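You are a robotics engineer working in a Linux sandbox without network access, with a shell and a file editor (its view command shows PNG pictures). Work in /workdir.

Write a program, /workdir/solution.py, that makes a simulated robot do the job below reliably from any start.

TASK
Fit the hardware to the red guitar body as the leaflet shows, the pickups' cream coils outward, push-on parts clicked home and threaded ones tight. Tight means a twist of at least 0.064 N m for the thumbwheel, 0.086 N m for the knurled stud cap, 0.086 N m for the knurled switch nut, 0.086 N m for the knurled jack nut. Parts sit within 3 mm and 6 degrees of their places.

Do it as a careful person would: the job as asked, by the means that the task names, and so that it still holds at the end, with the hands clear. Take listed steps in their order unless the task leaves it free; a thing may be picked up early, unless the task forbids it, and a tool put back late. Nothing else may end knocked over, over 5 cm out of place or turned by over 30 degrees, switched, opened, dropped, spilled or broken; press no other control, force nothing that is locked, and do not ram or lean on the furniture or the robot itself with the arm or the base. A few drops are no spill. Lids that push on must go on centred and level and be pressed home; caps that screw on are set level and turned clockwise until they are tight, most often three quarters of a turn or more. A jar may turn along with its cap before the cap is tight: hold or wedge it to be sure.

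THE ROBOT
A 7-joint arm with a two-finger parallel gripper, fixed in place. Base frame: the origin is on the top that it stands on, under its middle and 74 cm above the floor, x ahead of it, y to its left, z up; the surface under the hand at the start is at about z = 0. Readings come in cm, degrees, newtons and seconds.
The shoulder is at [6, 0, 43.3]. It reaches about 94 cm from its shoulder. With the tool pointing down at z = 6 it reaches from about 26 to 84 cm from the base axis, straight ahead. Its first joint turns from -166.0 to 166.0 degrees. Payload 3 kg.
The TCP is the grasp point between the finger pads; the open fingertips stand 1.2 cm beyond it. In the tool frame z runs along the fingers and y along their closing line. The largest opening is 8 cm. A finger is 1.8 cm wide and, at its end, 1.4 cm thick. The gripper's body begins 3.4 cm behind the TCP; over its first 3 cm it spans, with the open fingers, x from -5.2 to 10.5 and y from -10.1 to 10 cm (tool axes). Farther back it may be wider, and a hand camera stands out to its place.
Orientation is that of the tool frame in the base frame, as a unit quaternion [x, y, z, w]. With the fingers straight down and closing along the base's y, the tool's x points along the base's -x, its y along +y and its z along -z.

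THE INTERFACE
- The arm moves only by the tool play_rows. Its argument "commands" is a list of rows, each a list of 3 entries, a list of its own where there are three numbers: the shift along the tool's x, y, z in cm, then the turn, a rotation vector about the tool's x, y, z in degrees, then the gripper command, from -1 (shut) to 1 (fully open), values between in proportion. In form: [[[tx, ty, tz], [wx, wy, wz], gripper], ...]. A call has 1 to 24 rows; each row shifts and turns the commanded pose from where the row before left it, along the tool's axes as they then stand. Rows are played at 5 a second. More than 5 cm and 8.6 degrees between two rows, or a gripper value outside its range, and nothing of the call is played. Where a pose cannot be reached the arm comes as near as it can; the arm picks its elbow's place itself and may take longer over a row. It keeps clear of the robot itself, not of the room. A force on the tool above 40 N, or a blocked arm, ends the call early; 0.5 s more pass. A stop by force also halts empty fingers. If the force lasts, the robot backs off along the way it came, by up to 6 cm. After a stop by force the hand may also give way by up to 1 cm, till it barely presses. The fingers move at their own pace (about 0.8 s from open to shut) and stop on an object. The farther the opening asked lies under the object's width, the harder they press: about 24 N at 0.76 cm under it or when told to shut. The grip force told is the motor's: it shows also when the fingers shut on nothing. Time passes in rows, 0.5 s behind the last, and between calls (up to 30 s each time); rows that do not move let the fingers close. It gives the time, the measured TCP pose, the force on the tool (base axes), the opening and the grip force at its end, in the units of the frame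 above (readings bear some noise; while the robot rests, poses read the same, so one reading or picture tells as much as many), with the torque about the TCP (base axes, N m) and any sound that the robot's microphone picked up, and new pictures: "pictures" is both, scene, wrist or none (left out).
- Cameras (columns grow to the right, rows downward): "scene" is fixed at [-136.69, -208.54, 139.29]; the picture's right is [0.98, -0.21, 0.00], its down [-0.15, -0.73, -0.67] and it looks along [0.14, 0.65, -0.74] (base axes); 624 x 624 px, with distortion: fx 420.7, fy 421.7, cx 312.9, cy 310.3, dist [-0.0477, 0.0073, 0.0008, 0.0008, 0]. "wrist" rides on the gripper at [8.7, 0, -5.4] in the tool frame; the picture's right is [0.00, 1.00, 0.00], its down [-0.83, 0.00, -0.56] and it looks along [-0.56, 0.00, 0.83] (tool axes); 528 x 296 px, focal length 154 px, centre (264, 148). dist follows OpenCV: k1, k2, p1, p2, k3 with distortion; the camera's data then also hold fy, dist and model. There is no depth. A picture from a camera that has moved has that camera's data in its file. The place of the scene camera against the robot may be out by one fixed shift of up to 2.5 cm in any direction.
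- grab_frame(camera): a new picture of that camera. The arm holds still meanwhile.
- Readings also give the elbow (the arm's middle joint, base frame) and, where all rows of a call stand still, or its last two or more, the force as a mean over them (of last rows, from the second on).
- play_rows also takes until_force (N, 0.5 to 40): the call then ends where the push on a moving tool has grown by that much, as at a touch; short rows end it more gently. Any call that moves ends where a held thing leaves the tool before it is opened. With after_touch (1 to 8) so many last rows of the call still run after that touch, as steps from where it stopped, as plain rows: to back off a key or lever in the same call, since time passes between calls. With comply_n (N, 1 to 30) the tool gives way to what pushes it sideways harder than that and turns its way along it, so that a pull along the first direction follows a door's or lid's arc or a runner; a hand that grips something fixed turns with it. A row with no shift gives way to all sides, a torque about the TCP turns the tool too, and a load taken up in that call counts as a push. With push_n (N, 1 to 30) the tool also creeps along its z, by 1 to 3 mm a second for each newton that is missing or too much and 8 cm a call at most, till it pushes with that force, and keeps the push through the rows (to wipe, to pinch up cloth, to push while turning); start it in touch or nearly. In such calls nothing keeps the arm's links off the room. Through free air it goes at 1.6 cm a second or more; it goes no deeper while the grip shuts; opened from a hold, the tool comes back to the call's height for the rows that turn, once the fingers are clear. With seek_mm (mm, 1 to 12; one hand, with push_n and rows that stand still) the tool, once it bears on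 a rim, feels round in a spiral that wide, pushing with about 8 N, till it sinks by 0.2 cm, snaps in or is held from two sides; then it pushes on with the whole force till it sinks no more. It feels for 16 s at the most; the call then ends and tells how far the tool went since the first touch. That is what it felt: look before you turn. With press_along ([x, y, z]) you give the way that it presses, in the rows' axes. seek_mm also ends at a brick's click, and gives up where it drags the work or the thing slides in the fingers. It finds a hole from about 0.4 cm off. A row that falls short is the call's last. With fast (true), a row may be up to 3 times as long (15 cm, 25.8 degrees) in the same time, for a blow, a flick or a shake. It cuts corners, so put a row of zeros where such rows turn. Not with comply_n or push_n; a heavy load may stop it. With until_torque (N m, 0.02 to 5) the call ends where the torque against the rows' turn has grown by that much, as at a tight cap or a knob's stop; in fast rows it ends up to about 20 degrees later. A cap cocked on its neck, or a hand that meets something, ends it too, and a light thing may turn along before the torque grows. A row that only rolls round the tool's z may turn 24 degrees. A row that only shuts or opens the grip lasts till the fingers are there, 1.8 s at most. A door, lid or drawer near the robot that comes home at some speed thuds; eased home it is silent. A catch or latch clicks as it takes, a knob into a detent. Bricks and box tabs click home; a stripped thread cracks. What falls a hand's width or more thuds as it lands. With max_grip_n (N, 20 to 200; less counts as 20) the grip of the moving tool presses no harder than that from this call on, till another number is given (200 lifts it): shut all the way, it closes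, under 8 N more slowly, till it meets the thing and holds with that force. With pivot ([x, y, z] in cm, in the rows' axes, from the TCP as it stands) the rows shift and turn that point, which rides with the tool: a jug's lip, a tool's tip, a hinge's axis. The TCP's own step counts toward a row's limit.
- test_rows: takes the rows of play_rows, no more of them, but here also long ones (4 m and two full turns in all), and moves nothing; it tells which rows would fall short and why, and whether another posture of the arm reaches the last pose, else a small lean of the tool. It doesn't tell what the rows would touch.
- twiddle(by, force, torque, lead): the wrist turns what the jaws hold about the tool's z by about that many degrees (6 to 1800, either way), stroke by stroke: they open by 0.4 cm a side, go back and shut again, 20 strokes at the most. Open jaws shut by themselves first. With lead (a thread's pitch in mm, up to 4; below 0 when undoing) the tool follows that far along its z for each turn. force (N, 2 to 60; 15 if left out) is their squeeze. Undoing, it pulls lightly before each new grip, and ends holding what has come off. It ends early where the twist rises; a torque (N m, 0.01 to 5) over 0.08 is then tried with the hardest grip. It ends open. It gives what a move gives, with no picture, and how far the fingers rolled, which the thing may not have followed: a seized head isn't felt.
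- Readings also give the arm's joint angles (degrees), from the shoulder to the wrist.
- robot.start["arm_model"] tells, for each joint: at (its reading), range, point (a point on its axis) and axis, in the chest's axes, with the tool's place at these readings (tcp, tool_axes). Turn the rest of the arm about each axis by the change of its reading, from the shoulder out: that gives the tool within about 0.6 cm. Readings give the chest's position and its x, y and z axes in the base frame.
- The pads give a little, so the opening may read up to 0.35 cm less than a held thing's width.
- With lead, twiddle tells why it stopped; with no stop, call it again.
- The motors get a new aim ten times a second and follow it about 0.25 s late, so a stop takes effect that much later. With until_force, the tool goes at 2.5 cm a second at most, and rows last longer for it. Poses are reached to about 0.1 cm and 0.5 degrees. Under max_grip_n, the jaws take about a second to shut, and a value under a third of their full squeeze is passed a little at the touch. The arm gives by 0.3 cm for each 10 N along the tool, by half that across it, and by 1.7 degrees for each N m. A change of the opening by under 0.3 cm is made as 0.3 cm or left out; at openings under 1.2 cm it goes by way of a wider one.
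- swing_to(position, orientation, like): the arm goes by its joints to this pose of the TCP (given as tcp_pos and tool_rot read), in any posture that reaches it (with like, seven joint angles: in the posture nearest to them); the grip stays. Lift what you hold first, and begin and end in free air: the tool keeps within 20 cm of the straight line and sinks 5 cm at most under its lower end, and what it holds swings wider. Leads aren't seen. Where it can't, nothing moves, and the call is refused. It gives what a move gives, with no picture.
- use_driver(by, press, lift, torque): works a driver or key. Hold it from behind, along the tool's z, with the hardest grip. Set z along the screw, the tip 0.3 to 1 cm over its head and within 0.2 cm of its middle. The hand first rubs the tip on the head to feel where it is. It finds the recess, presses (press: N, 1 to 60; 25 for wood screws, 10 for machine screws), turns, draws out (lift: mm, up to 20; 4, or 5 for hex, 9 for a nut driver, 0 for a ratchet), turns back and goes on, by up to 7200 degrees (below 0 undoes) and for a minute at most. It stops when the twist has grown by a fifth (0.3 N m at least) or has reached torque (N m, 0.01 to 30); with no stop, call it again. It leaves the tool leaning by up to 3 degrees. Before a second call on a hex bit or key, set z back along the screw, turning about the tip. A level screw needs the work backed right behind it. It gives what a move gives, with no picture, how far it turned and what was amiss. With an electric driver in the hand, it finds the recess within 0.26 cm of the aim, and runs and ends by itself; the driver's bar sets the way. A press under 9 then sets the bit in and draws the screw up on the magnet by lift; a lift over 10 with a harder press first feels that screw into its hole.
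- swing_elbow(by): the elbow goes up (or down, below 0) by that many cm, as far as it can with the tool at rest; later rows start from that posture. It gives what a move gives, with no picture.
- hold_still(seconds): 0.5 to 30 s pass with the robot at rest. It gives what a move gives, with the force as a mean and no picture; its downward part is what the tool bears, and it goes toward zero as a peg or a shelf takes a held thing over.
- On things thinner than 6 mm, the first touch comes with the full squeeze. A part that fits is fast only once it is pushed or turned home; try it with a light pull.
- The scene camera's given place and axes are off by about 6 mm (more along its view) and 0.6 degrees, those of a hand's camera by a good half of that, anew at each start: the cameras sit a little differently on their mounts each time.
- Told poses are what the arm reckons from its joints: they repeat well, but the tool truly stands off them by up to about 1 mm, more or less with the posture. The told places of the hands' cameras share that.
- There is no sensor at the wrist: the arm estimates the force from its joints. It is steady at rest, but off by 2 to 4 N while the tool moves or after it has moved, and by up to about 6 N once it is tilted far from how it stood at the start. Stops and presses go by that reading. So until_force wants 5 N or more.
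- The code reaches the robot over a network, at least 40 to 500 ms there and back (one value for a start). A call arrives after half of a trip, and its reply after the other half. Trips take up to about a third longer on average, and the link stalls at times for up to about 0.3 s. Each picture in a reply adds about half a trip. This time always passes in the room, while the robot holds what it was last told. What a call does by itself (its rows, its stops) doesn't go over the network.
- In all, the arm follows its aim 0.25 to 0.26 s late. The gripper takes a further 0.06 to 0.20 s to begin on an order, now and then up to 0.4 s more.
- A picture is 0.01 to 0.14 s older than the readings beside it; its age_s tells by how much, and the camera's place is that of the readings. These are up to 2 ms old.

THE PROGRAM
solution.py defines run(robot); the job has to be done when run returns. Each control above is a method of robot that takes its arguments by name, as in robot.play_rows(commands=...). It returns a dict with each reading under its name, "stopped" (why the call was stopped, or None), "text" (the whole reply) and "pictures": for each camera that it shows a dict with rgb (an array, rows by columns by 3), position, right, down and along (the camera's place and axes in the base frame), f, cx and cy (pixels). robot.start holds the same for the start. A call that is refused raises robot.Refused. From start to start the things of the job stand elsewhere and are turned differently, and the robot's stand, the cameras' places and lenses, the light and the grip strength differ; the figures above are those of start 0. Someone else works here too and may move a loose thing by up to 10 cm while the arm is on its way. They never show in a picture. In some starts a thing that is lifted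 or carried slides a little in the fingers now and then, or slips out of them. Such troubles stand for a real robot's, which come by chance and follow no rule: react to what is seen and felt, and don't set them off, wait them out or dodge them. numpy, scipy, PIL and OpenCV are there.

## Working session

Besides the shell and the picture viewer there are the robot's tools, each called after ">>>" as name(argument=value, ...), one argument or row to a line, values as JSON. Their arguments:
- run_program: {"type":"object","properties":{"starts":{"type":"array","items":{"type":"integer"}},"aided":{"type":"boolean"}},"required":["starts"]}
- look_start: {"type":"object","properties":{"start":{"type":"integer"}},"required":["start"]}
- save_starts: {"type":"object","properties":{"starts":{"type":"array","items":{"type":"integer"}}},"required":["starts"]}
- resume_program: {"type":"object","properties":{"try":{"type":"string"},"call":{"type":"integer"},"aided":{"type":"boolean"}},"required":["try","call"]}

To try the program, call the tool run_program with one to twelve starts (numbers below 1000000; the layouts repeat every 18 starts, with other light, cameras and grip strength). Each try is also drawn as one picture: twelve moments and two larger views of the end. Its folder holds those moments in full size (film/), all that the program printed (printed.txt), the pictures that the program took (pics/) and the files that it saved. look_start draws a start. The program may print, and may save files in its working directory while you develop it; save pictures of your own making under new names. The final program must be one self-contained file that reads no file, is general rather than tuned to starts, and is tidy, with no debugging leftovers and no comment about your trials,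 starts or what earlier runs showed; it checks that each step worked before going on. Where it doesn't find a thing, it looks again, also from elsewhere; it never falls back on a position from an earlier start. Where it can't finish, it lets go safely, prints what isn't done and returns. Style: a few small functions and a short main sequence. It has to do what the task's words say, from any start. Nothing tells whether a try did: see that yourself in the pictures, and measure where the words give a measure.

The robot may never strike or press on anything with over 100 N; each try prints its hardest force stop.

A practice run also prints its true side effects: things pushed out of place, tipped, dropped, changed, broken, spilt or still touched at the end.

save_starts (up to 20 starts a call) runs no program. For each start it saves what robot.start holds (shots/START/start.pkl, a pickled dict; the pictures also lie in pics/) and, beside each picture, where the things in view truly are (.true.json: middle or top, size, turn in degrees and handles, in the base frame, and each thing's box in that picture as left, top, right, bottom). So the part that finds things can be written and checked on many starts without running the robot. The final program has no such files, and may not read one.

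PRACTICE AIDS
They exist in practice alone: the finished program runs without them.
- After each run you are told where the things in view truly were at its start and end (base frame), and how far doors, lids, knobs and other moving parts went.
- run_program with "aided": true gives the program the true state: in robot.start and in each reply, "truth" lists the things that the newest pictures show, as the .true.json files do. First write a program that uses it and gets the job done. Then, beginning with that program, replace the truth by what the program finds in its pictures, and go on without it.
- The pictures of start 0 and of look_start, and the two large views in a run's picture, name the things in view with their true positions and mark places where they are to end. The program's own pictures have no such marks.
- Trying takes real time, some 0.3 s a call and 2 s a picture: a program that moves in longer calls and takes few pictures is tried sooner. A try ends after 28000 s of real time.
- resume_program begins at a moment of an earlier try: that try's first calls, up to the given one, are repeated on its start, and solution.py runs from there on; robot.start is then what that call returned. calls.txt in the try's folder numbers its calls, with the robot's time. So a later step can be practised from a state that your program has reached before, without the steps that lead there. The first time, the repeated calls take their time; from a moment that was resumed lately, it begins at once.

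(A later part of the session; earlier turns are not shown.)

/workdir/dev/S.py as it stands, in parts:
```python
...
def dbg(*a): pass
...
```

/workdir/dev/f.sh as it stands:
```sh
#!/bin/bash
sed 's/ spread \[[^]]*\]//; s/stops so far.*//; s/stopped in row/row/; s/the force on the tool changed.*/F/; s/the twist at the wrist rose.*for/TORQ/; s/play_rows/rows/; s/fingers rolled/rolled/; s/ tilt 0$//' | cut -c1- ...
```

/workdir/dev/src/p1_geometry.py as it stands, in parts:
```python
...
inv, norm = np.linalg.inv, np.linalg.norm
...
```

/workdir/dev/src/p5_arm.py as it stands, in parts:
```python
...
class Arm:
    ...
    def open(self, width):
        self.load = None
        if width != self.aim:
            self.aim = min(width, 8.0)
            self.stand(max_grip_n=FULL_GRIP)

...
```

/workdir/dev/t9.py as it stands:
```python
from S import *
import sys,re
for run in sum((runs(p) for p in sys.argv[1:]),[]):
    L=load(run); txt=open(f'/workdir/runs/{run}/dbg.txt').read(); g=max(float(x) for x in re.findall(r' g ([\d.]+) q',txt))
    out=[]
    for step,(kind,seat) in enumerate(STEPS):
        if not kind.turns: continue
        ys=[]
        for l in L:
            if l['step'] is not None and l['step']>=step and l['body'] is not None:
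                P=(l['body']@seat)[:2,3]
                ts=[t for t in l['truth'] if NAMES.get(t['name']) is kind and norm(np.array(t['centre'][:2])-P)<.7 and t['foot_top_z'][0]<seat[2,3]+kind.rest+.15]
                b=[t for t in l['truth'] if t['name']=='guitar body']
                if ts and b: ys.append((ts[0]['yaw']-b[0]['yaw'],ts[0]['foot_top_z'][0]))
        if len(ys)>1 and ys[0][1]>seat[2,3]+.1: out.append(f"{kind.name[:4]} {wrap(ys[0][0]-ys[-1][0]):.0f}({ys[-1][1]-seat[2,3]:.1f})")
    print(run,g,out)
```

>>> run_program(
  starts=[1,2,4,5,6,8,10,11,12,13,15,17],
  aided=true,
)

```text
start 1: the program ran to its end; ended at 3026 s after 1585 calls; force stops 0; side effects: none; picture: runs/035_start1/film.png
truly, at the start (base frame, cm): guitar body middle [30.1, 12.7, 3.2], turned -91.0 degrees; pickup middle [17.7, -16.1, 1.2], turned 57.0 degrees; pickup middle [18.8, -27.7, 1.2], turned -92.0 degrees; pickup ring middle [47.7, -20.9, 2.1], turned -21.0 degrees; pickup ring middle [53.2, -23.1, 2.1], turned -21.0 degrees; volume knob middle [35.7, -36.2, 0.7], turned 58.0 degrees; knurled switch nut middle [43.7, -15.1, 2.0], turned -111.0 degrees; parts board middle [48.0, -21.1, 1.1], turned -111.0 degrees; leaflet middle [61.2, 12.7, 13.3], turned -91.0 degrees
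truly, at the end (base frame, cm): guitar body middle [29.9, 12.7, 3.2], turned -91.0 degrees; pickup middle [29.8, 4.0, 4.1], turned -91.0 degrees; pickup middle [29.9, 14.3, 4.1], turned 89.0 degrees; tailpiece middle [30.1, 23.3, 5.3], turned 179.0 degrees; saddle bridge middle [30.0, 18.6, 5.8], turned 178.0 degrees; control plate middle [19.4, 21.7, 4.3], turned -83.0 degrees; jack plate middle [36.9, 29.4, 4.3], turned -92.0 degrees; pickup ring middle [29.7, 4.1, 4.6], turned 89.0 degrees; pickup ring middle [30.0, 14.2, 4.6], turned 89.0 degrees; knurled stud cap middle [34.3, 23.2, 6.0], turned 168.0 degrees; thumbwheel middle [26.4, 18.7, 4.9], turned 12.0 degrees; knurled stud cap middle [26.1, 23.3, 6.0], turned 39.0 degrees; volume knob middle [19.8, 16.2, 5.7], turned -58.0 degrees; tone knob middle [19.6, 19.7, 5.3], turned 62.0 degrees; volume knob middle [19.1, 23.7, 5.3], turned -14.0 degrees; tone knob middle [18.6, 27.6, 5.3], turned -70.0 degrees
At the pickup: the pickup does not go onto its seat.
At the pickup: the arm fell short of its aim.
At the black knob: the black knob does not click home.
At the black knob: the black knob is not in sight.
At the black knob: the black knob is not in sight.
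At the black knob: the black knob is not in sight.
At the black knob: the black knob is not in sight.
At the black knob: the black knob is not in sight.
Not fitted: black knob.

start 2: the program ran to its end; ended at 2232 s after 1171 calls; force stops 1, the hardest at 40 N; side effects: none; picture: runs/035_start2/film.png
truly, at the start (base frame, cm): guitar body middle [30.7, 10.5, 3.2], turned -90.0 degrees; pickup middle [36.0, -40.4, 1.2], turned 64.0 degrees; pickup middle [53.9, -18.3, 1.2], turned 176.0 degrees; tailpiece middle [36.8, 60.8, 0.7], turned 21.0 degrees; control plate middle [39.2, 45.0, 1.8], turned -90.0 degrees; switch disc middle [33.2, 48.5, 1.8], turned -90.0 degrees; jack plate middle [33.2, 40.5, 1.8], turned -90.0 degrees; pickup ring middle [37.6, -23.5, 2.1], turned 0.0 degrees; pickup ring middle [43.5, -23.5, 2.1], turned 0.0 degrees; knurled stud cap middle [47.8, 44.9, 0.6], turned 101.0 degrees; knurled switch nut middle [31.8, -19.5, 2.0], turned -90.0 degrees; leaflet middle [61.2, 12.2, 13.3], turned -92.0 degrees; parts board middle [38.0, -23.5, 1.1], turned -90.0 degrees
truly, at the end (base frame, cm): guitar body middle [30.8, 10.6, 3.2], turned -91.0 degrees; pickup middle [30.8, 12.2, 4.1], turned 90.0 degrees; pickup middle [30.7, 1.9, 4.1], turned -91.0 degrees; tailpiece middle [31.0, 21.1, 5.3], turned 179.0 degrees; saddle bridge middle [30.9, 16.5, 5.8], turned -1.0 degrees; control plate middle [20.2, 19.5, 4.3], turned -83.0 degrees; jack plate middle [37.7, 27.3, 4.3], turned -91.0 degrees; pickup ring middle [30.7, 2.0, 4.6], turned 88.0 degrees; pickup ring middle [30.9, 12.2, 4.6], turned 90.0 degrees; knurled stud cap middle [26.9, 21.2, 6.0], turned -43.0 degrees; knurled stud cap middle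 [35.1, 21.1, 6.0], turned 146.0 degrees; volume knob middle [20.9, 13.6, 5.3], turned -16.0 degrees; tone knob middle [19.4, 25.5, 5.3], turned -177.0 degrees; volume knob middle [19.9, 21.5, 5.3], turned 167.0 degrees; tone knob middle [20.4, 17.6, 5.3], turned 165.0 degrees; knurled jack nut middle [37.7, 27.3, 4.7], turned -121.0 degrees
At the cream knob: the robot refused a move (it found no way there; nothing moved).
All the hardware is fitted.

start 4: the program ran to its end; ended at 2103 s after 1093 calls; force stops 3, the hardest at 40 N; side effects: none; picture: runs/035_start4/film.png
truly, at the start (base frame, cm): guitar body middle [30.1, 7.3, 3.2], turned -85.0 degrees; pickup middle [6.6, -36.0, 1.2], turned -71.0 degrees; pickup middle [31.8, -47.6, 1.2], turned -179.0 degrees; control plate middle [47.2, 40.3, 1.8], turned -103.0 degrees; switch disc middle [42.1, 45.1, 1.8], turned -103.0 degrees; jack plate middle [40.3, 37.3, 1.8], turned -103.0 degrees; pickup ring middle [38.0, -32.1, 2.1], turned 19.0 degrees; pickup ring middle [43.6, -30.1, 2.1], turned 19.0 degrees; thumbwheel middle [36.0, 43.0, 1.9], turned -103.0 degrees; knurled jack nut middle [34.8, 38.1, 2.0], turned -103.0 degrees; leaflet middle [60.6, 4.3, 13.3], turned -92.0 degrees; parts board middle [38.4, -31.9, 1.1], turned -71.0 degrees
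truly, at the end (base frame, cm): guitar body middle [30.0, 8.4, 3.2], turned -98.0 degrees; pickup middle [28.7, -0.1, 4.1], turned -98.0 degrees; pickup middle [30.2, 10.0, 4.1], turned 82.0 degrees; tailpiece middle [31.4, 18.8, 5.3], turned -8.0 degrees; saddle bridge middle [30.8, 14.3, 5.8], turned 172.0 degrees; control plate middle [20.5, 18.6, 4.3], turned 90.0 degrees; jack plate middle [38.9, 24.1, 4.3], turned -99.0 degrees; pickup ring middle [28.8, -0.1, 4.6], turned 82.0 degrees; pickup ring middle [30.2, 10.0, 4.6], turned 82.0 degrees; knurled stud cap middle [35.5, 18.3, 6.0], turned -143.0 degrees; thumbwheel middle [27.2, 14.8, 4.9], turned -52.0 degrees; knurled stud cap middle [27.4, 19.4, 6.0], turned -20.0 degrees; volume knob middle [20.5, 20.6, 5.3], turned -47.0 degrees; tone knob middle [20.5, 16.6, 5.3], turned -131.0 degrees; volume knob middle [20.5, 12.6, 5.3], turned -19.0 degrees; tone knob middle [20.5, 24.6, 5.3], turned 49.0 degrees
All the hardware is fitted.

start 5: the program ran to its end; ended at 2244 s after 1168 calls; force stops 3, the hardest at 40 N; side effects: none; picture: runs/035_start5/film.png
truly, at the start (base frame, cm): guitar body middle [30.1, 2.3, 3.2], turned -87.0 degrees; pickup middle [57.6, -35.3, 1.2], turned 57.0 degrees; pickup middle [22.7, -35.4, 1.2], turned 136.0 degrees; control plate middle [45.7, 40.0, 1.8], turned -91.0 degrees; switch disc middle [39.7, 43.6, 1.8], turned -91.0 degrees; jack plate middle [39.6, 35.6, 1.8], turned -91.0 degrees; pickup ring middle [37.8, -33.3, 2.1], turned 1.0 degrees; pickup ring middle [43.7, -33.2, 2.1], turned 1.0 degrees; leaflet middle [59.7, -5.8, 13.3], turned -90.0 degrees
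truly, at the end (base frame, cm): guitar body middle [28.7, 4.4, 3.2], turned -111.0 degrees; pickup middle [25.6, -3.6, 4.1], turned -111.0 degrees; pickup middle [29.3, 5.8, 4.1], turned 69.0 degrees; tailpiece middle [32.4, 14.3, 5.3], turned -20.0 degrees; saddle bridge middle [30.8, 10.0, 5.8], turned 159.0 degrees; control plate middle [21.7, 16.4, 4.3], turned 77.0 degrees; jack plate middle [40.8, 17.8, 4.3], turned -112.0 degrees; pickup ring middle [25.7, -3.7, 4.6], turned 69.0 degrees; pickup ring middle [29.3, 5.9, 4.6], turned 69.0 degrees; knurled stud cap middle [28.6, 15.7, 6.0], turned 175.0 degrees; knurled stud cap middle [36.3, 12.9, 6.0], turned -102.0 degrees; volume knob middle [20.4, 10.6, 5.3], turned 27.0 degrees; tone knob middle [23.0, 22.3, 5.3], turned -102.0 degrees; volume knob middle [22.1, 18.4, 5.3], turned -126.0 degrees; tone knob middle [21.3, 14.5, 5.3], turned 65.0 degrees; knurled jack nut middle [40.8, 17.8, 4.7], turned -127.0 degrees
At the pickup: the pickup is out of reach.
All the hardware is fitted.

start 6: the program ran to its end; ended at 1528 s after 685 calls; force stops 0; side effects: none; picture: runs/035_start6/film.png
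truly, at the start (base frame, cm): guitar body middle [32.3, -8.4, 3.2], turned -91.0 degrees; pickup middle [20.8, -36.4, 1.2], turned -92.0 degrees; pickup middle [22.3, -48.1, 1.2], turned -111.0 degrees; control plate middle [52.1, 25.6, 1.8], turned -90.0 degrees; jack plate middle [46.1, 21.1, 1.8], turned -90.0 degrees; pickup ring middle [43.4, -45.2, 2.1], turned 5.0 degrees; pickup ring middle [49.3, -44.7, 2.1], turned 5.0 degrees; knurled switch nut middle [37.2, -41.8, 2.0], turned -85.0 degrees; switch tip middle [41.2, -54.5, 0.5], turned -3.0 degrees; parts board middle [43.8, -45.2, 1.1], turned -85.0 degrees; leaflet middle [60.6, -8.8, 13.3], turned -90.0 degrees
truly, at the end (base frame, cm): guitar body middle [32.3, -8.4, 3.2], turned -90.0 degrees; pickup middle [20.8, -36.4, 1.2], turned -92.0 degrees; pickup middle [22.3, -48.1, 1.2], turned -111.0 degrees; tailpiece middle [32.5, 2.2, 5.3], turned 0.0 degrees; saddle bridge middle [14.4, 37.2, 0.7], turned -52.0 degrees; control plate middle [52.1, 25.6, 1.8], turned -90.0 degrees; switch disc middle [46.1, 29.1, 1.8], turned -90.0 degrees; jack plate middle [46.1, 21.1, 1.8], turned -90.0 degrees; pickup ring middle [43.4, -45.2, 2.1], turned 5.0 degrees; pickup ring middle [49.3, -44.7, 2.1], turned 5.0 degrees; thumbwheel middle [36.1, -2.4, 4.9], turned 119.0 degrees; knurled stud cap middle [36.5, 2.2, 6.0], turned 41.0 degrees; thumbwheel middle [28.7, -2.4, 4.9], turned 105.0 degrees; knurled stud cap middle [15.3, 16.0, 0.6], turned -73.0 degrees; volume knob middle [3.5, -24.8, 0.7], turned -118.0 degrees; tone knob middle [29.8, -48.4, 0.7], turned -143.0 degrees
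At the stud cap: the stud cap is not in sight.
At the stud cap: the stud cap is not where it was.
At the stud cap: the stud cap is out of reach.
At the stud cap: the stud cap is not in sight.
At the stud cap: the stud cap is not in sight.
At the stud cap: the stud cap is not in sight.
Not fitted: stud cap, bridge, pickup, pickup, pickup ring, pickup ring, switch disc, switch nut, switch tip, jack plate, jack nut, control plate, cream knob, black knob, cream knob, black knob.

start 8: the program ran to its end; ended at 2607 s after 1175 calls; force stops 2, the hardest at 40 N; side effects: none; picture: runs/035_start8/film.png
truly, at the start (base frame, cm): guitar body middle [30.2, -15.2, 3.2], turned -137.0 degrees; pickup middle [5.8, -33.2, 1.2], turned -45.0 degrees; pickup middle [-5.0, -47.8, 1.2], turned -153.0 degrees; tailpiece middle [45.5, 15.0, 0.7], turned 83.0 degrees; saddle bridge middle [62.1, 24.1, 0.7], turned -73.0 degrees; control plate middle [62.9, 1.4, 1.8], turned -135.0 degrees; switch disc middle [61.2, 8.1, 1.8], turned -135.0 degrees; jack plate middle [55.5, 2.5, 1.8], turned -135.0 degrees; pickup ring middle [11.0, -45.2, 2.1], turned -47.0 degrees; pickup ring middle [15.0, -49.5, 2.1], turned -47.0 degrees; thumbwheel middle [58.3, 13.1, 1.9], turned -135.0 degrees; knurled stud cap middle [44.1, 22.6, 0.6], turned -19.0 degrees; thumbwheel middle [54.8, 9.5, 1.9], turned -135.0 degrees; knurled jack nut middle [51.3, 6.0, 2.0], turned -135.0 degrees; parts board middle [59.0, 5.3, 1.1], turned -135.0 degrees
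truly, at the end (base frame, cm): guitar body middle [30.0, -15.2, 3.2], turned -137.0 degrees; pickup middle [23.7, -21.0, 4.1], turned -137.0 degrees; pickup middle [31.2, -14.1, 4.1], turned 43.0 degrees; tailpiece middle [37.8, -8.0, 5.3], turned -47.0 degrees; saddle bridge middle [34.4, -11.2, 5.8], turned 133.0 degrees; control plate middle [29.1, -1.3, 4.3], turned 51.0 degrees; jack plate middle [46.8, -8.6, 4.3], turned -137.0 degrees; pickup ring middle [23.7, -21.1, 4.6], turned 43.0 degrees; pickup ring middle [31.2, -14.1, 4.6], turned 44.0 degrees; knurled stud cap middle [35.0, -5.0, 6.0], turned -175.0 degrees; thumbwheel middle [31.9, -8.4, 4.9], turned 80.0 degrees; knurled stud cap middle [40.6, -11.0, 6.0], turned 131.0 degrees; volume knob middle [25.3, -6.0, 5.3], turned -40.0 degrees; tone knob middle [27.8, -2.9, 5.3], turned 14.0 degrees; volume knob middle [30.4, 0.2, 5.3], turned -65.0 degrees; tone knob middle [32.9, 3.4, 5.3], turned 56.0 degrees
At the pickup: the robot refused a move (it found no way there; nothing moved).
All the hardware is fitted.

start 10: the program ran to its end; ended at 2923 s after 1370 calls; force stops 1, the hardest at 40 N; side effects: none; picture: runs/035_start10/film.png
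truly, at the start (base frame, cm): guitar body middle [31.0, 11.0, 3.2], turned -90.0 degrees; pickup middle [30.7, -17.6, 1.2], turned -171.0 degrees; pickup middle [16.3, -40.8, 1.2], turned 38.0 degrees; tailpiece middle [19.9, 40.9, 0.7], turned 124.0 degrees; saddle bridge middle [13.4, 53.3, 0.7], turned 61.0 degrees; control plate middle [41.2, 42.9, 1.8], turned -89.0 degrees; switch disc middle [35.1, 46.2, 1.8], turned -89.0 degrees; jack plate middle [35.3, 38.2, 1.8], turned -89.0 degrees; pickup ring middle [43.0, -26.7, 2.1], turned 1.0 degrees; pickup ring middle [48.9, -26.6, 2.1], turned 1.0 degrees; thumbwheel middle [29.6, 47.6, 1.9], turned -89.0 degrees; thumbwheel middle [29.7, 42.6, 1.9], turned -89.0 degrees; volume knob middle [20.5, -14.6, 0.7], turned -23.0 degrees; tone knob middle [14.2, -18.9, 0.7], turned -139.0 degrees; volume knob middle [0.8, -20.5, 0.7], turned -13.0 degrees; tone knob middle [28.0, -30.5, 0.7], turned 55.0 degrees
truly, at the end (base frame, cm): guitar body middle [31.0, 11.0, 3.2], turned -90.0 degrees; pickup middle [30.9, 2.4, 4.1], turned -91.0 degrees; pickup middle [31.0, 12.6, 4.1], turned 89.0 degrees; tailpiece middle [31.1, 21.5, 5.3], turned 179.0 degrees; saddle bridge middle [31.0, 16.9, 5.8], turned 179.0 degrees; control plate middle [20.2, 19.8, 4.3], turned -82.0 degrees; switch disc middle [40.9, -4.1, 4.3], turned 135.0 degrees; jack plate middle [37.7, 27.7, 4.3], turned -91.0 degrees; pickup ring middle [30.9, 2.3, 4.6], turned 89.0 degrees; pickup ring middle [31.0, 12.5, 4.6], turned 89.0 degrees; knurled stud cap middle [35.2, 21.5, 6.0], turned 164.0 degrees; thumbwheel middle [27.3, 17.0, 4.9], turned -14.0 degrees; knurled stud cap middle [27.0, 21.6, 6.0], turned 88.0 degrees; volume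 knob middle [20.5, -14.6, 0.7], turned -23.0 degrees; tone knob middle [41.3, 18.6, 5.4], turned 178.0 degrees; volume knob middle [20.0, 21.8, 5.3], turned 121.0 degrees
At the cream knob: the arm has no clear way.
At the cream knob: the cream knob is not where it was.
At the cream knob: the cream knob is not where it was.
At the cream knob: the cream knob is not where it was.
At the cream knob: the cream knob is not where it was.
At the cream knob: the cream knob is not where it was.
Not fitted: cream knob, black knob.

start 11: the program ran to its end; ended at 2461 s after 1215 calls; force stops 1, the hardest at 40 N; side effects: gb knob0 is still touched; picture: runs/035_start11/film.png
truly, at the start (base frame, cm): guitar body middle [33.2, 15.8, 3.2], turned -91.0 degrees; pickup middle [24.2, -23.5, 1.2], turned -140.0 degrees; pickup middle [38.5, -32.4, 1.2], turned 46.0 degrees; tailpiece middle [12.5, 56.4, 0.7], turned -179.0 degrees; saddle bridge middle [22.3, 62.3, 0.7], turned -164.0 degrees; control plate middle [44.7, 53.8, 1.8], turned -102.0 degrees; jack plate middle [37.9, 50.6, 1.8], turned -102.0 degrees; pickup ring middle [45.3, -16.7, 2.1], turned -4.0 degrees; pickup ring middle [51.2, -17.2, 2.1], turned -4.0 degrees; volume knob middle [19.6, -9.8, 0.7], turned -27.0 degrees; tone knob middle [7.0, -32.2, 0.7], turned -61.0 degrees; volume knob middle [28.8, -35.8, 0.7], turned -165.0 degrees; tone knob middle [5.2, -19.7, 0.7], turned -42.0 degrees; knurled switch nut middle [39.8, -12.3, 2.0], turned -94.0 degrees; switch tip middle [12.2, -20.9, 0.5], turned 108.0 degrees; parts board middle [45.7, -16.7, 1.1], turned -94.0 degrees
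truly, at the end (base frame, cm): guitar body middle [33.0, 15.7, 3.2], turned -91.0 degrees; pickup middle [32.9, 7.1, 4.1], turned -91.0 degrees; switch disc middle [42.8, 0.4, 4.3], turned -118.0 degrees; pickup ring middle [32.8, 7.1, 4.6], turned 90.0 degrees; volume knob middle [23.6, -12.7, 9.2], turned -27.0 degrees; tone knob middle [5.2, -19.7, 0.7], turned -42.0 degrees; knurled switch nut middle [42.7, 0.5, 4.7], turned -65.0 degrees; switch tip middle [42.7, 0.4, 6.4], turned 1.0 degrees; parts board middle [45.7, -16.7, 1.1], turned -94.0 degrees
At the pickup: the pickup slipped out of the fingers.
At the control plate: the control plate slipped out of the fingers.
At the cream knob: the cream knob does not click home.
At the cream knob: the cream knob does not go onto its seat.
At the black knob: the robot refused a move (it found no way there; nothing moved).
At the black knob: the robot refused a move (it found no way there; nothing moved).
At the black knob: the robot refused a move (it found no way there; nothing moved).
At the black knob: the robot refused a move (it found no way there; nothing moved).
At the black knob: the robot refused a move (it found no way there; nothing moved).
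At the black knob: the robot refused a move (it found no way there; nothing moved).
The hand stays where it is: the robot refused a move (it found no way there; nothing moved).
Not fitted: black knob, cream knob, black knob.

start 12: the program ran to its end; ended at 3223 s after 1878 calls; force stops 0; side effects: none; picture: runs/035_start12/film.png
truly, at the start (base frame, cm): guitar body middle [32.4, 12.6, 3.2], turned -94.0 degrees; pickup middle [24.9, -24.5, 1.2], turned -88.0 degrees; pickup middle [20.2, -38.3, 1.2], turned 177.0 degrees; tailpiece middle [6.8, 32.7, 0.7], turned 46.0 degrees; saddle bridge middle [21.9, 53.1, 0.7], turned 13.0 degrees; control plate middle [43.4, 50.1, 1.8], turned -79.0 degrees; switch disc middle [36.8, 52.3, 1.8], turned -79.0 degrees; jack plate middle [38.4, 44.5, 1.8], turned -79.0 degrees; pickup ring middle [43.4, -23.4, 2.1], turned -12.0 degrees; pickup ring middle [49.1, -24.7, 2.1], turned -12.0 degrees; thumbwheel middle [31.1, 52.7, 1.9], turned -79.0 degrees; knurled stud cap middle [15.1, 45.2, 0.6], turned -165.0 degrees; thumbwheel middle [32.1, 47.8, 1.9], turned -79.0 degrees; knurled stud cap middle [13.6, 38.1, 0.6], turned -133.0 degrees; knurled switch nut middle [38.5, -18.3, 2.0], turned -102.0 degrees; knurled jack nut middle [33.1, 42.9, 2.0], turned -79.0 degrees
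truly, at the end (base frame, cm): guitar body middle [32.0, 12.4, 3.2], turned -94.0 degrees; pickup middle [31.4, 3.9, 4.1], turned -95.0 degrees; pickup middle [32.1, 14.0, 4.1], turned 86.0 degrees; tailpiece middle [32.8, 22.9, 5.3], turned -4.0 degrees; saddle bridge middle [32.5, 18.4, 5.8], turned -4.0 degrees; control plate middle [21.9, 21.9, 4.3], turned 94.0 degrees; jack plate middle [39.8, 28.6, 4.3], turned -95.0 degrees; pickup ring middle [32.1, 14.0, 4.6], turned 86.0 degrees; pickup ring middle [31.4, 3.8, 4.6], turned 85.0 degrees; knurled stud cap middle [36.9, 22.6, 6.0], turned 148.0 degrees; thumbwheel middle [28.8, 18.6, 4.9], turned -10.0 degrees; knurled stud cap middle [28.7, 23.2, 6.0], turned -94.0 degrees; volume knob middle [22.6, 17.8, 5.6], turned 171.0 degrees; tone knob middle [21.5, 27.9, 5.3], turned -19.0 degrees; volume knob middle [21.8, 23.9, 5.3], turned 157.0 degrees; tone knob middle [22.0, 19.9, 5.3], turned -91.0 degrees
At the stud cap: the stud cap slipped out of the fingers.
At the pickup: the robot refused a move (it found no way there; nothing moved).
At the pickup: the pickup does not go onto its seat.
At the pickup ring: the pickup ring slipped out of the fingers.
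At the pickup ring: the pickup ring is not where it was.
At the pickup ring: the pickup ring is not where it was.
At the black knob: the black knob slipped out of the fingers.
At the black knob: the black knob does not click home.
At the black knob: the black knob is not in sight.
At the black knob: the black knob is not in sight.
At the black knob: the black knob is not in sight.
At the black knob: the black knob is not in sight.
Not fitted: black knob.

start 13: the program ran to its end; ended at 2716 s after 1473 calls; force stops 1, the hardest at 40 N; side effects: none; picture: runs/035_start13/film.png
truly, at the start (base frame, cm): guitar body middle [31.2, 11.9, 3.2], turned -90.0 degrees; pickup middle [17.6, -26.7, 1.2], turned -71.0 degrees; pickup middle [29.1, -37.9, 1.2], turned -155.0 degrees; tailpiece middle [19.8, 44.2, 0.7], turned -101.0 degrees; saddle bridge middle [-0.8, 36.2, 0.7], turned 47.0 degrees; control plate middle [40.7, 49.9, 1.8], turned -98.0 degrees; switch disc middle [35.3, 54.2, 1.8], turned -98.0 degrees; jack plate middle [34.2, 46.3, 1.8], turned -98.0 degrees; pickup ring middle [35.7, -20.9, 2.1], turned -3.0 degrees; pickup ring middle [41.6, -21.3, 2.1], turned -3.0 degrees; thumbwheel middle [30.1, 56.4, 1.9], turned -98.0 degrees; knurled stud cap middle [13.9, 44.3, 0.6], turned 124.0 degrees; thumbwheel middle [29.4, 51.5, 1.9], turned -98.0 degrees; knurled stud cap middle [39.9, 37.3, 0.6], turned -15.0 degrees; knurled switch nut middle [30.1, -16.6, 2.0], turned -93.0 degrees; knurled jack nut middle [28.6, 46.5, 2.0], turned -98.0 degrees
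truly, at the end (base frame, cm): guitar body middle [31.3, 11.9, 3.2], turned -91.0 degrees; pickup middle [31.2, 3.3, 4.1], turned -90.0 degrees; pickup middle [31.4, 13.5, 4.1], turned 89.0 degrees; tailpiece middle [31.5, 22.5, 5.3], turned -1.0 degrees; saddle bridge middle [31.4, 17.9, 5.8], turned -1.0 degrees; control plate middle [20.6, 20.8, 4.3], turned 98.0 degrees; jack plate middle [38.1, 28.6, 4.3], turned -91.0 degrees; pickup ring middle [31.2, 3.3, 4.6], turned 89.0 degrees; pickup ring middle [31.3, 13.5, 4.6], turned 89.0 degrees; knurled stud cap middle [27.3, 22.5, 6.0], turned 164.0 degrees; thumbwheel middle [27.7, 17.9, 4.9], turned -39.0 degrees; volume knob middle [21.4, 14.9, 5.3], turned -51.0 degrees; tone knob middle [20.9, 18.8, 5.3], turned 84.0 degrees; volume knob middle [20.3, 22.8, 5.3], turned -131.0 degrees; tone knob middle [19.8, 26.8, 5.3], turned 120.0 degrees; knurled jack nut middle [38.1, 28.6, 4.7], turned -144.0 degrees
At the bridge: the bridge slipped out of the fingers.
At the pickup: the robot refused a move (it found no way there; nothing moved).
At the pickup: the robot refused a move (it found no way there; nothing moved).
At the pickup: the pickup slipped out of the fingers.
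At the black knob: the robot refused a move (it found no way there; nothing moved).
All the hardware is fitted.

start 15: the program ran to its end; ended at 2440 s after 1311 calls; force stops 0; side effects: none; picture: runs/035_start15/film.png
truly, at the start (base frame, cm): guitar body middle [32.7, 9.7, 3.2], turned -87.0 degrees; pickup middle [17.1, -18.1, 1.2], turned -63.0 degrees; pickup middle [22.4, -27.6, 1.2], turned -79.0 degrees; control plate middle [43.5, 45.5, 1.8], turned -90.0 degrees; jack plate middle [37.5, 41.0, 1.8], turned -90.0 degrees; pickup ring middle [38.6, -27.3, 2.1], turned -11.0 degrees; pickup ring middle [44.4, -28.5, 2.1], turned -11.0 degrees; knurled stud cap middle [57.1, 49.8, 0.6], turned 73.0 degrees; knurled switch nut middle [33.7, -22.3, 2.0], turned -101.0 degrees; leaflet middle [61.9, 17.9, 13.3], turned -89.0 degrees; parts board middle [39.0, -27.4, 1.1], turned -101.0 degrees
truly, at the end (base frame, cm): guitar body middle [32.6, 9.8, 3.2], turned -93.0 degrees; pickup middle [32.0, 1.3, 4.1], turned -94.0 degrees; pickup middle [32.6, 11.4, 4.1], turned 86.0 degrees; tailpiece middle [33.2, 20.4, 5.3], turned 177.0 degrees; saddle bridge middle [32.9, 15.8, 5.8], turned -3.0 degrees; control plate middle [22.3, 19.3, 4.3], turned -85.0 degrees; jack plate middle [40.2, 26.1, 4.3], turned -94.0 degrees; pickup ring middle [32.1, 1.2, 4.6], turned 86.0 degrees; pickup ring middle [32.7, 11.4, 4.6], turned 86.0 degrees; knurled stud cap middle [37.3, 20.1, 6.0], turned 164.0 degrees; thumbwheel middle [29.3, 16.0, 4.9], turned -14.0 degrees; knurled stud cap middle [29.1, 20.6, 6.0], turned -70.0 degrees; volume knob middle [22.8, 13.3, 5.3], turned 43.0 degrees; tone knob middle [21.9, 25.2, 5.3],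 turned -143.0 degrees; volume knob middle [22.2, 21.2, 5.3], turned -21.0 degrees; tone knob middle [22.5, 17.2, 5.3], turned -176.0 degrees
At the bridge: the bridge slipped out of the fingers.
At the pickup: the robot refused a move (it found no way there; nothing moved).
At the black knob: the black knob slipped out of the fingers.
All the hardware is fitted.

start 17: the program ran to its end; ended at 2143 s after 1032 calls; force stops 1, the hardest at 40 N; side effects: none; picture: runs/035_start17/film.png
truly, at the start (base frame, cm): guitar body middle [29.6, 21.2, 3.2], turned -93.0 degrees; pickup middle [16.8, -6.6, 1.2], turned -96.0 degrees; pickup middle [23.2, -14.6, 1.2], turned -105.0 degrees; tailpiece middle [20.9, 68.6, 0.7], turned -41.0 degrees; saddle bridge middle [21.8, 50.3, 0.7], turned -150.0 degrees; control plate middle [45.6, 59.7, 1.8], turned -84.0 degrees; switch disc middle [39.2, 62.6, 1.8], turned -84.0 degrees; jack plate middle [40.0, 54.6, 1.8], turned -84.0 degrees; pickup ring middle [38.5, -13.9, 2.1], turned -3.0 degrees; pickup ring middle [44.4, -14.2, 2.1], turned -3.0 degrees; volume knob middle [15.1, -13.8, 0.7], turned 100.0 degrees; tone knob middle [32.9, -27.4, 0.7], turned 166.0 degrees; volume knob middle [22.1, -31.3, 0.7], turned -40.0 degrees; tone knob middle [1.4, -21.2, 0.7], turned -128.0 degrees; knurled switch nut middle [32.9, -9.6, 2.0], turned -93.0 degrees; switch tip middle [36.6, -29.9, 0.5], turned -56.0 degrees
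truly, at the end (base frame, cm): guitar body middle [29.6, 20.9, 3.2], turned -93.0 degrees; pickup middle [29.2, 12.3, 4.1], turned -93.0 degrees; pickup middle [29.7, 22.5, 4.1], turned 87.0 degrees; tailpiece middle [30.3, 31.5, 5.3], turned -3.0 degrees; saddle bridge middle [30.0, 26.9, 5.8], turned -3.0 degrees; control plate middle [19.3, 30.2, 4.3], turned 95.0 degrees; switch disc middle [38.8, 5.3, 4.3], turned -58.0 degrees; jack plate middle [37.2, 37.2, 4.3], turned -94.0 degrees; pickup ring middle [29.2, 12.3, 4.6], turned 87.0 degrees; pickup ring middle [29.7, 22.5, 4.6], turned 87.0 degrees; thumbwheel middle [26.3, 27.0, 4.9], turned -13.0 degrees; knurled stud cap middle [26.1, 31.7, 6.0], turned 130.0 degrees; knurled stud cap middle [34.3, 31.2, 6.0], turned -139.0 degrees; volume knob middle [19.8, 24.2, 5.3], turned -173.0 degrees; tone knob middle [18.8, 36.2, 5.3], turned -77.0 degrees; volume knob middle [19.2, 32.2, 5.3], turned -163.0 degrees
All the hardware is fitted.
```

```bash
cd /workdir/runs
for s in 11 12 13 15; do echo == $s; grep -B3 'TROUBLE.*slipped' 035_start$s/dbg.txt | grep -v 'pic\|^--\|^held\|^body' | ../dev/f.sh 230 | sed 's/ F \[[^]]*\]//; s/ q \[[^]]*\]//'; done; grep -h 'REFUSED' 035*/dbg.txt | cut -c1-200 | sort | uniq -c
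```

```text
== 11
  . 425 t999.6 rows 8 {'until_force': 8} [ 38.43 -32.44   2.61] w 8.0 g 0.0  
  . 426 t1001.1 rows 3 {'max_grip_n': 200} [ 38.42 -32.43   2.61] w 6.9 g 41.0  
  . 427 t1002.8 rows 5  [ 38.43 -32.52   4.94] w 0.0 g 18.3 row 4: the held thing left the tool; the commanded pose is now the measured one 
  . 930 t1997.4 rows 5  [43.81 49.74  5.76] w 3.31 g 40.8  
  . 931 t1998.4 rows 1  [43.78 49.66  9.62] w 3.31 g 40.5  
  . 932 t2000.5 swing_to   [40.29 42.57  8.76] w 0.0 g 28.6 the held thing left the tool; the commanded pose is now the measured one 
TROUBLE the control plate slipped out of the fingers
== 12
  . 270 t592.2 rows 8 {'until_force': 8} [15.04 45.26  1.67] w 2.53 g 0.1  
  . 271 t593.6 rows 3 {'max_grip_n': 200} [15.03 45.25  1.69] w 1.47 g 28.5  
  . 272 t595.2 rows 5  [15.03 45.25  4.55] w 0.0 g 20.0 row 5: the held thing left the tool; the commanded pose is now the measured one 
TROUBLE the stud cap slipped out of the fingers
  . 777 t1461.9 rows 1  [ 48.19 -28.46   9.94] w 0.78 g 29.0  
  . 778 t1462.9 rows 2  [ 44.09 -25.68   9.94] w 0.78 g 28.8  
  . 779 t1465.0 swing_to   [45.86 -3.81  9.3 ] w 0.0 g 21.0 the held thing left the tool; the commanded pose is now the measured one 
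  . 1511 t2738.9 rows 3  [ 26.22 -18.38  13.03] w 2.3 g 29.1  
  . 1512 t2741.4 swing_to   [39.89 -6.35 13.4 ] w 2.3 g 29.1  
  . 1513 t2742.9 swing_to   [41.11  0.89 13.36] w 0.0 g 23.0 the held thing left the tool; the commanded pose is now the measured one heard: thud
TROUBLE the black knob slipped out of the fingers
== 13
  . 394 t898.6 rows 5  [-0.75 36.26  4.26] w 1.15 g 30.7  
  . 395 t899.9 rows 2  [-0.8  36.27  9.89] w 1.15 g 30.6  
  . 396 t901.5 swing_to   [12.13 34.82  9.83] w 0.0 g 24.4 the held thing left the tool; the commanded pose is now the measured one 
TROUBLE the bridge slipped out of the fingers
  . 706 t1353.7 rows 8 {'until_force': 8} [ 17.61 -26.77   2.61] w 4.9 g 0.0  
  . 707 t1355.1 rows 3 {'max_grip_n': 200} [ 17.61 -26.77   2.61] w 3.78 g 30.8  
  . 708 t1356.4 rows 5  [ 17.68 -26.79   5.05] w 0.11 g 0.0 row 5: the held thing left the tool; the commanded pose is now the measured one 
== 15
  . 403 t902.0 rows 5  [ 7.88 39.3   4.32] w 1.15 g 40.5  
  . 404 t903.1 rows 2  [ 7.83 39.27  9.98] w 1.15 g 39.8  
  . 405 t904.6 swing_to   [19.33 35.53  9.93] w 0.0 g 30.7 the held thing left the tool; the commanded pose is now the measured one heard: thud
TROUBLE the bridge slipped out of the fingers
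  . 1195 t2280.8 rows 2  [  1.17 -32.32  10.51] w 2.31 g 39.9  
  . 1196 t2283.1 swing_to   [ 27.81 -27.48   9.77] w 2.31 g 39.6  
  . 1197 t2285.3 swing_to   [37.1  -4.07  9.72] w 0.0 g 31.2 the held thing left the tool; the commanded pose is now the measured one heard: thud
TROUBLE the black knob slipped out of the fingers
      1   . REFUSED swing_to {'position': [19.289947939410638, 25.19024562549885, 12.879964903484499], 'like': [80.34847916690221, 24.061807627053664, -29.756472605409403, 148.9014807250875, -129.790180440525
      1   . REFUSED swing_to {'position': [20.38517029791844, 22.834086528719435, 12.899980216553555], 'like': [72.18906852744962, 22.069658240362653, -26.52237245446093, 151.44894969758136, -131.341078598108
      1   . REFUSED swing_to {'position': [31.2592666222035, -14.014404656021217, 11.079754435074335], 'like': [-40.38780397644338, 26.28855590114308, 23.908433816421685, 148.72342225266325, 123.6380696005217
      1   . REFUSED swing_to {'position': [31.391364738195353, 13.55883736049662, 11.16996141950067], 'like': [17.14783769600906, 26.103350516043623, 23.214190119089903, 148.4211047323156, 125.94879855410545,
      1   . REFUSED swing_to {'position': [31.40872258438337, 13.551085824121069, 11.130010267349139], 'like': [17.309493035956166, 26.160330149221743, 23.017686669112642, 148.36985002362465, 125.990860409918
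      1   . REFUSED swing_to {'position': [32.22058934631216, 1.2435933676148867, 11.280004361790095], 'like': [-38.24889091570979, 27.560195577722727, 10.672781967351973, 155.21884892646406, -115.68835407357
      1   . REFUSED swing_to {'position': [32.4823004448236, 14.180488052216967, 11.120368615491358], 'like': [13.919674460626807, 27.835536893547157, 25.838967684693596, 145.94034467664974, 125.8585021134981
      1   . REFUSED swing_to {'position': [34.87981067657647, 9.7683468277709, 7.098855915622121], 'like': [18.02063217533182, 29.02807719443713, -11.156647617386142, 153.68092303815442, -79.21627009330179, -
      6   . REFUSED swing_to {'position': [35.9695909106063, -23.667679895460367, 6.5961892292832935], 'like': [-31.774631015491238, 32.1800988028018, -13.166186027850102, 146.0259575018885, -63.7671084944400
```

```bash
cd /workdir/dev; cat > t10.py <<'EOF'
from S import *
import sys,re,collections
pos,neg=collections.defaultdict(list),collections.defaultdict(list)
for run in sum((runs(p) for p in sys.argv[1:]),[]):
    lines=[l for l in open(f'/workdir/runs/{run}/dbg.txt') if not l.startswith('  ')]
    for l,n in zip(lines,lines[1:]):
        m=re.match(r'seated (.*?) \[(.*?)\] (\S+) support (\S+) like (\S+)',l)
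        if not m: continue
        v=[*map(float,m[2].split()),float(m[3]),float(m[4]),float(m[5])]
        if n.startswith('EMPTY'):
            neg[m[1]].append(v)
            if 'True' in n: print('FALSE POS',run,l.strip()[:100])
        elif n.startswith('NOT SEATED'): print('NOT',run,l.strip())
        elif n.startswith(('====','end')): pos[m[1]].append(v)
for k in pos:
    P,N=np.array(pos[k]),np.array(neg[k] or [[0]*6])
    print(f"{k:14} n{len(P)} xy {norm(P[:,:2],axis=1).max():.2f} z {P[:,2].min():.2f}..{P[:,2].max():.2f} yaw {abs(P[:,3]).max():.1f} sup {P[:,4].min():.2f} like {P[:,5].min():.2f} sum {P[:,4:].sum(1).min():.2f} | neg n{len(N)} sup {N[:,4].max():.2f} like {N[:,5].max():.2f} sum {N[:,4:].sum(1).max():.2f} z {N[:,2].min():.2f}..{N[:,2].max():.2f}")
EOF
python t10.py 035; python t9.py 035
```

```text
NOT 035_start11 seated switch tip [-0.07  0.02  0.03] -0.0 support 0.35 like 0.11
NOT 035_start12 seated switch tip [-0.05  0.04  0.03] 0.0 support 0.32 like 0.37 | off [-0.03  0.  ] foot 0.86 yaw -120.2 tilt 5
NOT 035_start15 seated switch tip [ 0.01  0.01 -0.02] 0.0 support 0.46 like 0.18
NOT 035_start4 seated switch tip [-0.03  0.02 -0.08] -0.0 support 0.18 like 0.04
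NOT 035_start5 seated switch tip [-0.03  0.04 -0.  ] -0.0 support 0.5 like 0.07
FALSE POS 035_start8 seated stud cap [-0.15  0.04  0.31] -0.0 support 0.34 like 0.39 | off [-5.66  6.11] foot 0.00 yaw 0.
thumbwheel     n24 xy 0.03 z -0.04..0.04 yaw 0.0 sup 0.38 like 0.46 sum 0.87 | neg n12 sup 0.33 like -0.00 sum 0.33 z -0.19..0.41
tailpiece      n12 xy 0.08 z -0.27..0.03 yaw 1.0 sup 0.43 like 0.35 sum 0.83 | neg n12 sup 0.26 like 0.09 sum 0.32 z -0.01..0.21
stud cap       n23 xy 0.05 z -0.04..0.07 yaw 0.0 sup 0.45 like 0.46 sum 0.91 | neg n24 sup 0.37 like 0.49 sum 0.86 z -0.54..0.31
bridge         n11 xy 0.12 z 0.00..0.16 yaw 0.6 sup 0.62 like 0.24 sum 0.90 | neg n11 sup 0.27 like 0.14 sum 0.40 z 0.03..0.24
pickup         n22 xy 0.13 z -0.11..0.02 yaw 0.8 sup 0.65 like 0.51 sum 1.19 | neg n22 sup 0.32 like 0.02 sum 0.33 z -0.26..0.30
pickup ring    n22 xy 0.11 z 0.04..0.14 yaw 1.0 sup 0.48 like 0.43 sum 0.98 | neg n22 sup 0.44 like -0.01 sum 0.31 z -0.34..0.20
switch disc    n11 xy 0.11 z -0.04..0.08 yaw 0.0 sup 0.63 like 0.57 sum 1.20 | neg n11 sup 0.27 like 0.01 sum 0.27 z -0.13..0.07
switch nut     n11 xy 0.09 z -0.10..0.01 yaw 0.0 sup 0.39 like 0.41 sum 0.84 | neg n11 sup 0.40 like -0.00 sum 0.40 z 0.15..0.44
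switch tip     n6 xy 0.04 z -0.05..0.14 yaw 0.1 sup 0.40 like 0.31 sum 0.83 | neg n11 sup 0.34 like 0.05 sum 0.37 z -0.37..0.98
jack plate     n11 xy 0.13 z -0.12..-0.07 yaw 0.6 sup 0.62 like 0.85 sum 1.47 | neg n11 sup 0.27 like 0.01 sum 0.28 z -0.12..-0.01
jack nut       n11 xy 0.06 z 0.01..0.11 yaw 0.0 sup 0.46 like 0.58 sum 1.08 | neg n11 sup 0.42 like 0.15 sum 0.45 z -0.36..-0.18
control plate  n11 xy 0.15 z -0.00..0.11 yaw 0.3 sup 0.63 like 0.56 sum 1.20 | neg n11 sup 0.33 like 0.01 sum 0.33 z -0.22..0.14
cream knob     n20 xy 0.09 z -0.10..0.01 yaw 0.0 sup 0.55 like 0.67 sum 1.22 | neg n21 sup 0.24 like 0.04 sum 0.27 z -0.11..0.76
black knob     n17 xy 0.07 z -0.09..0.03 yaw 0.0 sup 0.46 like 0.48 sum 0.95 | neg n20 sup 0.29 like 0.02 sum 0.31 z -0.07..0.79
035_start1 30.8 ['thum -1(0.0)', 'thum 0(0.0)', 'stud 17(0.0)', 'stud 18(0.0)', 'swit 12(0.0)', 'jack 15(0.0)']
035_start10 42.9 ['thum 1(0.0)', 'thum 2(0.0)', 'stud 18(0.0)', 'stud 18(0.0)', 'swit 35(0.0)']
035_start11 41.9 ['thum -1(0.0)', 'thum -1(0.0)', 'stud 17(0.0)', 'stud 18(0.0)', 'swit 14(0.0)']
035_start12 29.8 ['thum 0(0.0)', 'thum -1(0.0)', 'stud 15(0.0)', 'stud 17(0.0)', 'swit 11(0.0)']
035_start13 31.8 ['thum 0(0.0)', 'thum -1(0.0)', 'stud 16(0.0)', 'stud 19(0.0)', 'swit 13(0.0)', 'jack 15(0.0)']
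035_start15 40.8 ['thum 1(0.0)', 'thum 1(0.0)', 'stud 13(0.0)', 'stud 15(0.0)', 'swit 12(0.0)', 'jack 14(0.0)']
035_start17 33.8 ['thum 0(0.0)', 'thum 1(0.0)', 'stud 17(0.0)', 'stud 21(0.0)']
035_start2 41.9 ['thum 0(0.0)', 'thum 1(0.0)', 'stud 15(0.0)', 'stud 19(0.0)', 'swit 31(0.0)', 'jack 16(0.0)']
035_start4 34.8 ['thum -2(0.0)', 'thum 15(0.0)', 'stud 18(0.0)', 'stud 20(0.0)', 'swit 15(0.0)', 'jack 15(0.0)']
035_start5 40.9 ['thum 0(0.0)', 'thum 0(0.0)', 'stud 16(0.0)', 'stud 17(0.0)', 'swit 12(0.0)', 'jack 16(0.0)']
035_start6 39.5 ['thum 1(0.0)', 'thum 15(0.0)', 'stud 15(0.0)']
035_start8 42.7 ['thum 2(0.0)', 'thum 23(0.0)', 'stud 17(0.0)', 'stud 19(0.0)', 'swit 16(0.0)', 'jack 14(0.0)']
```

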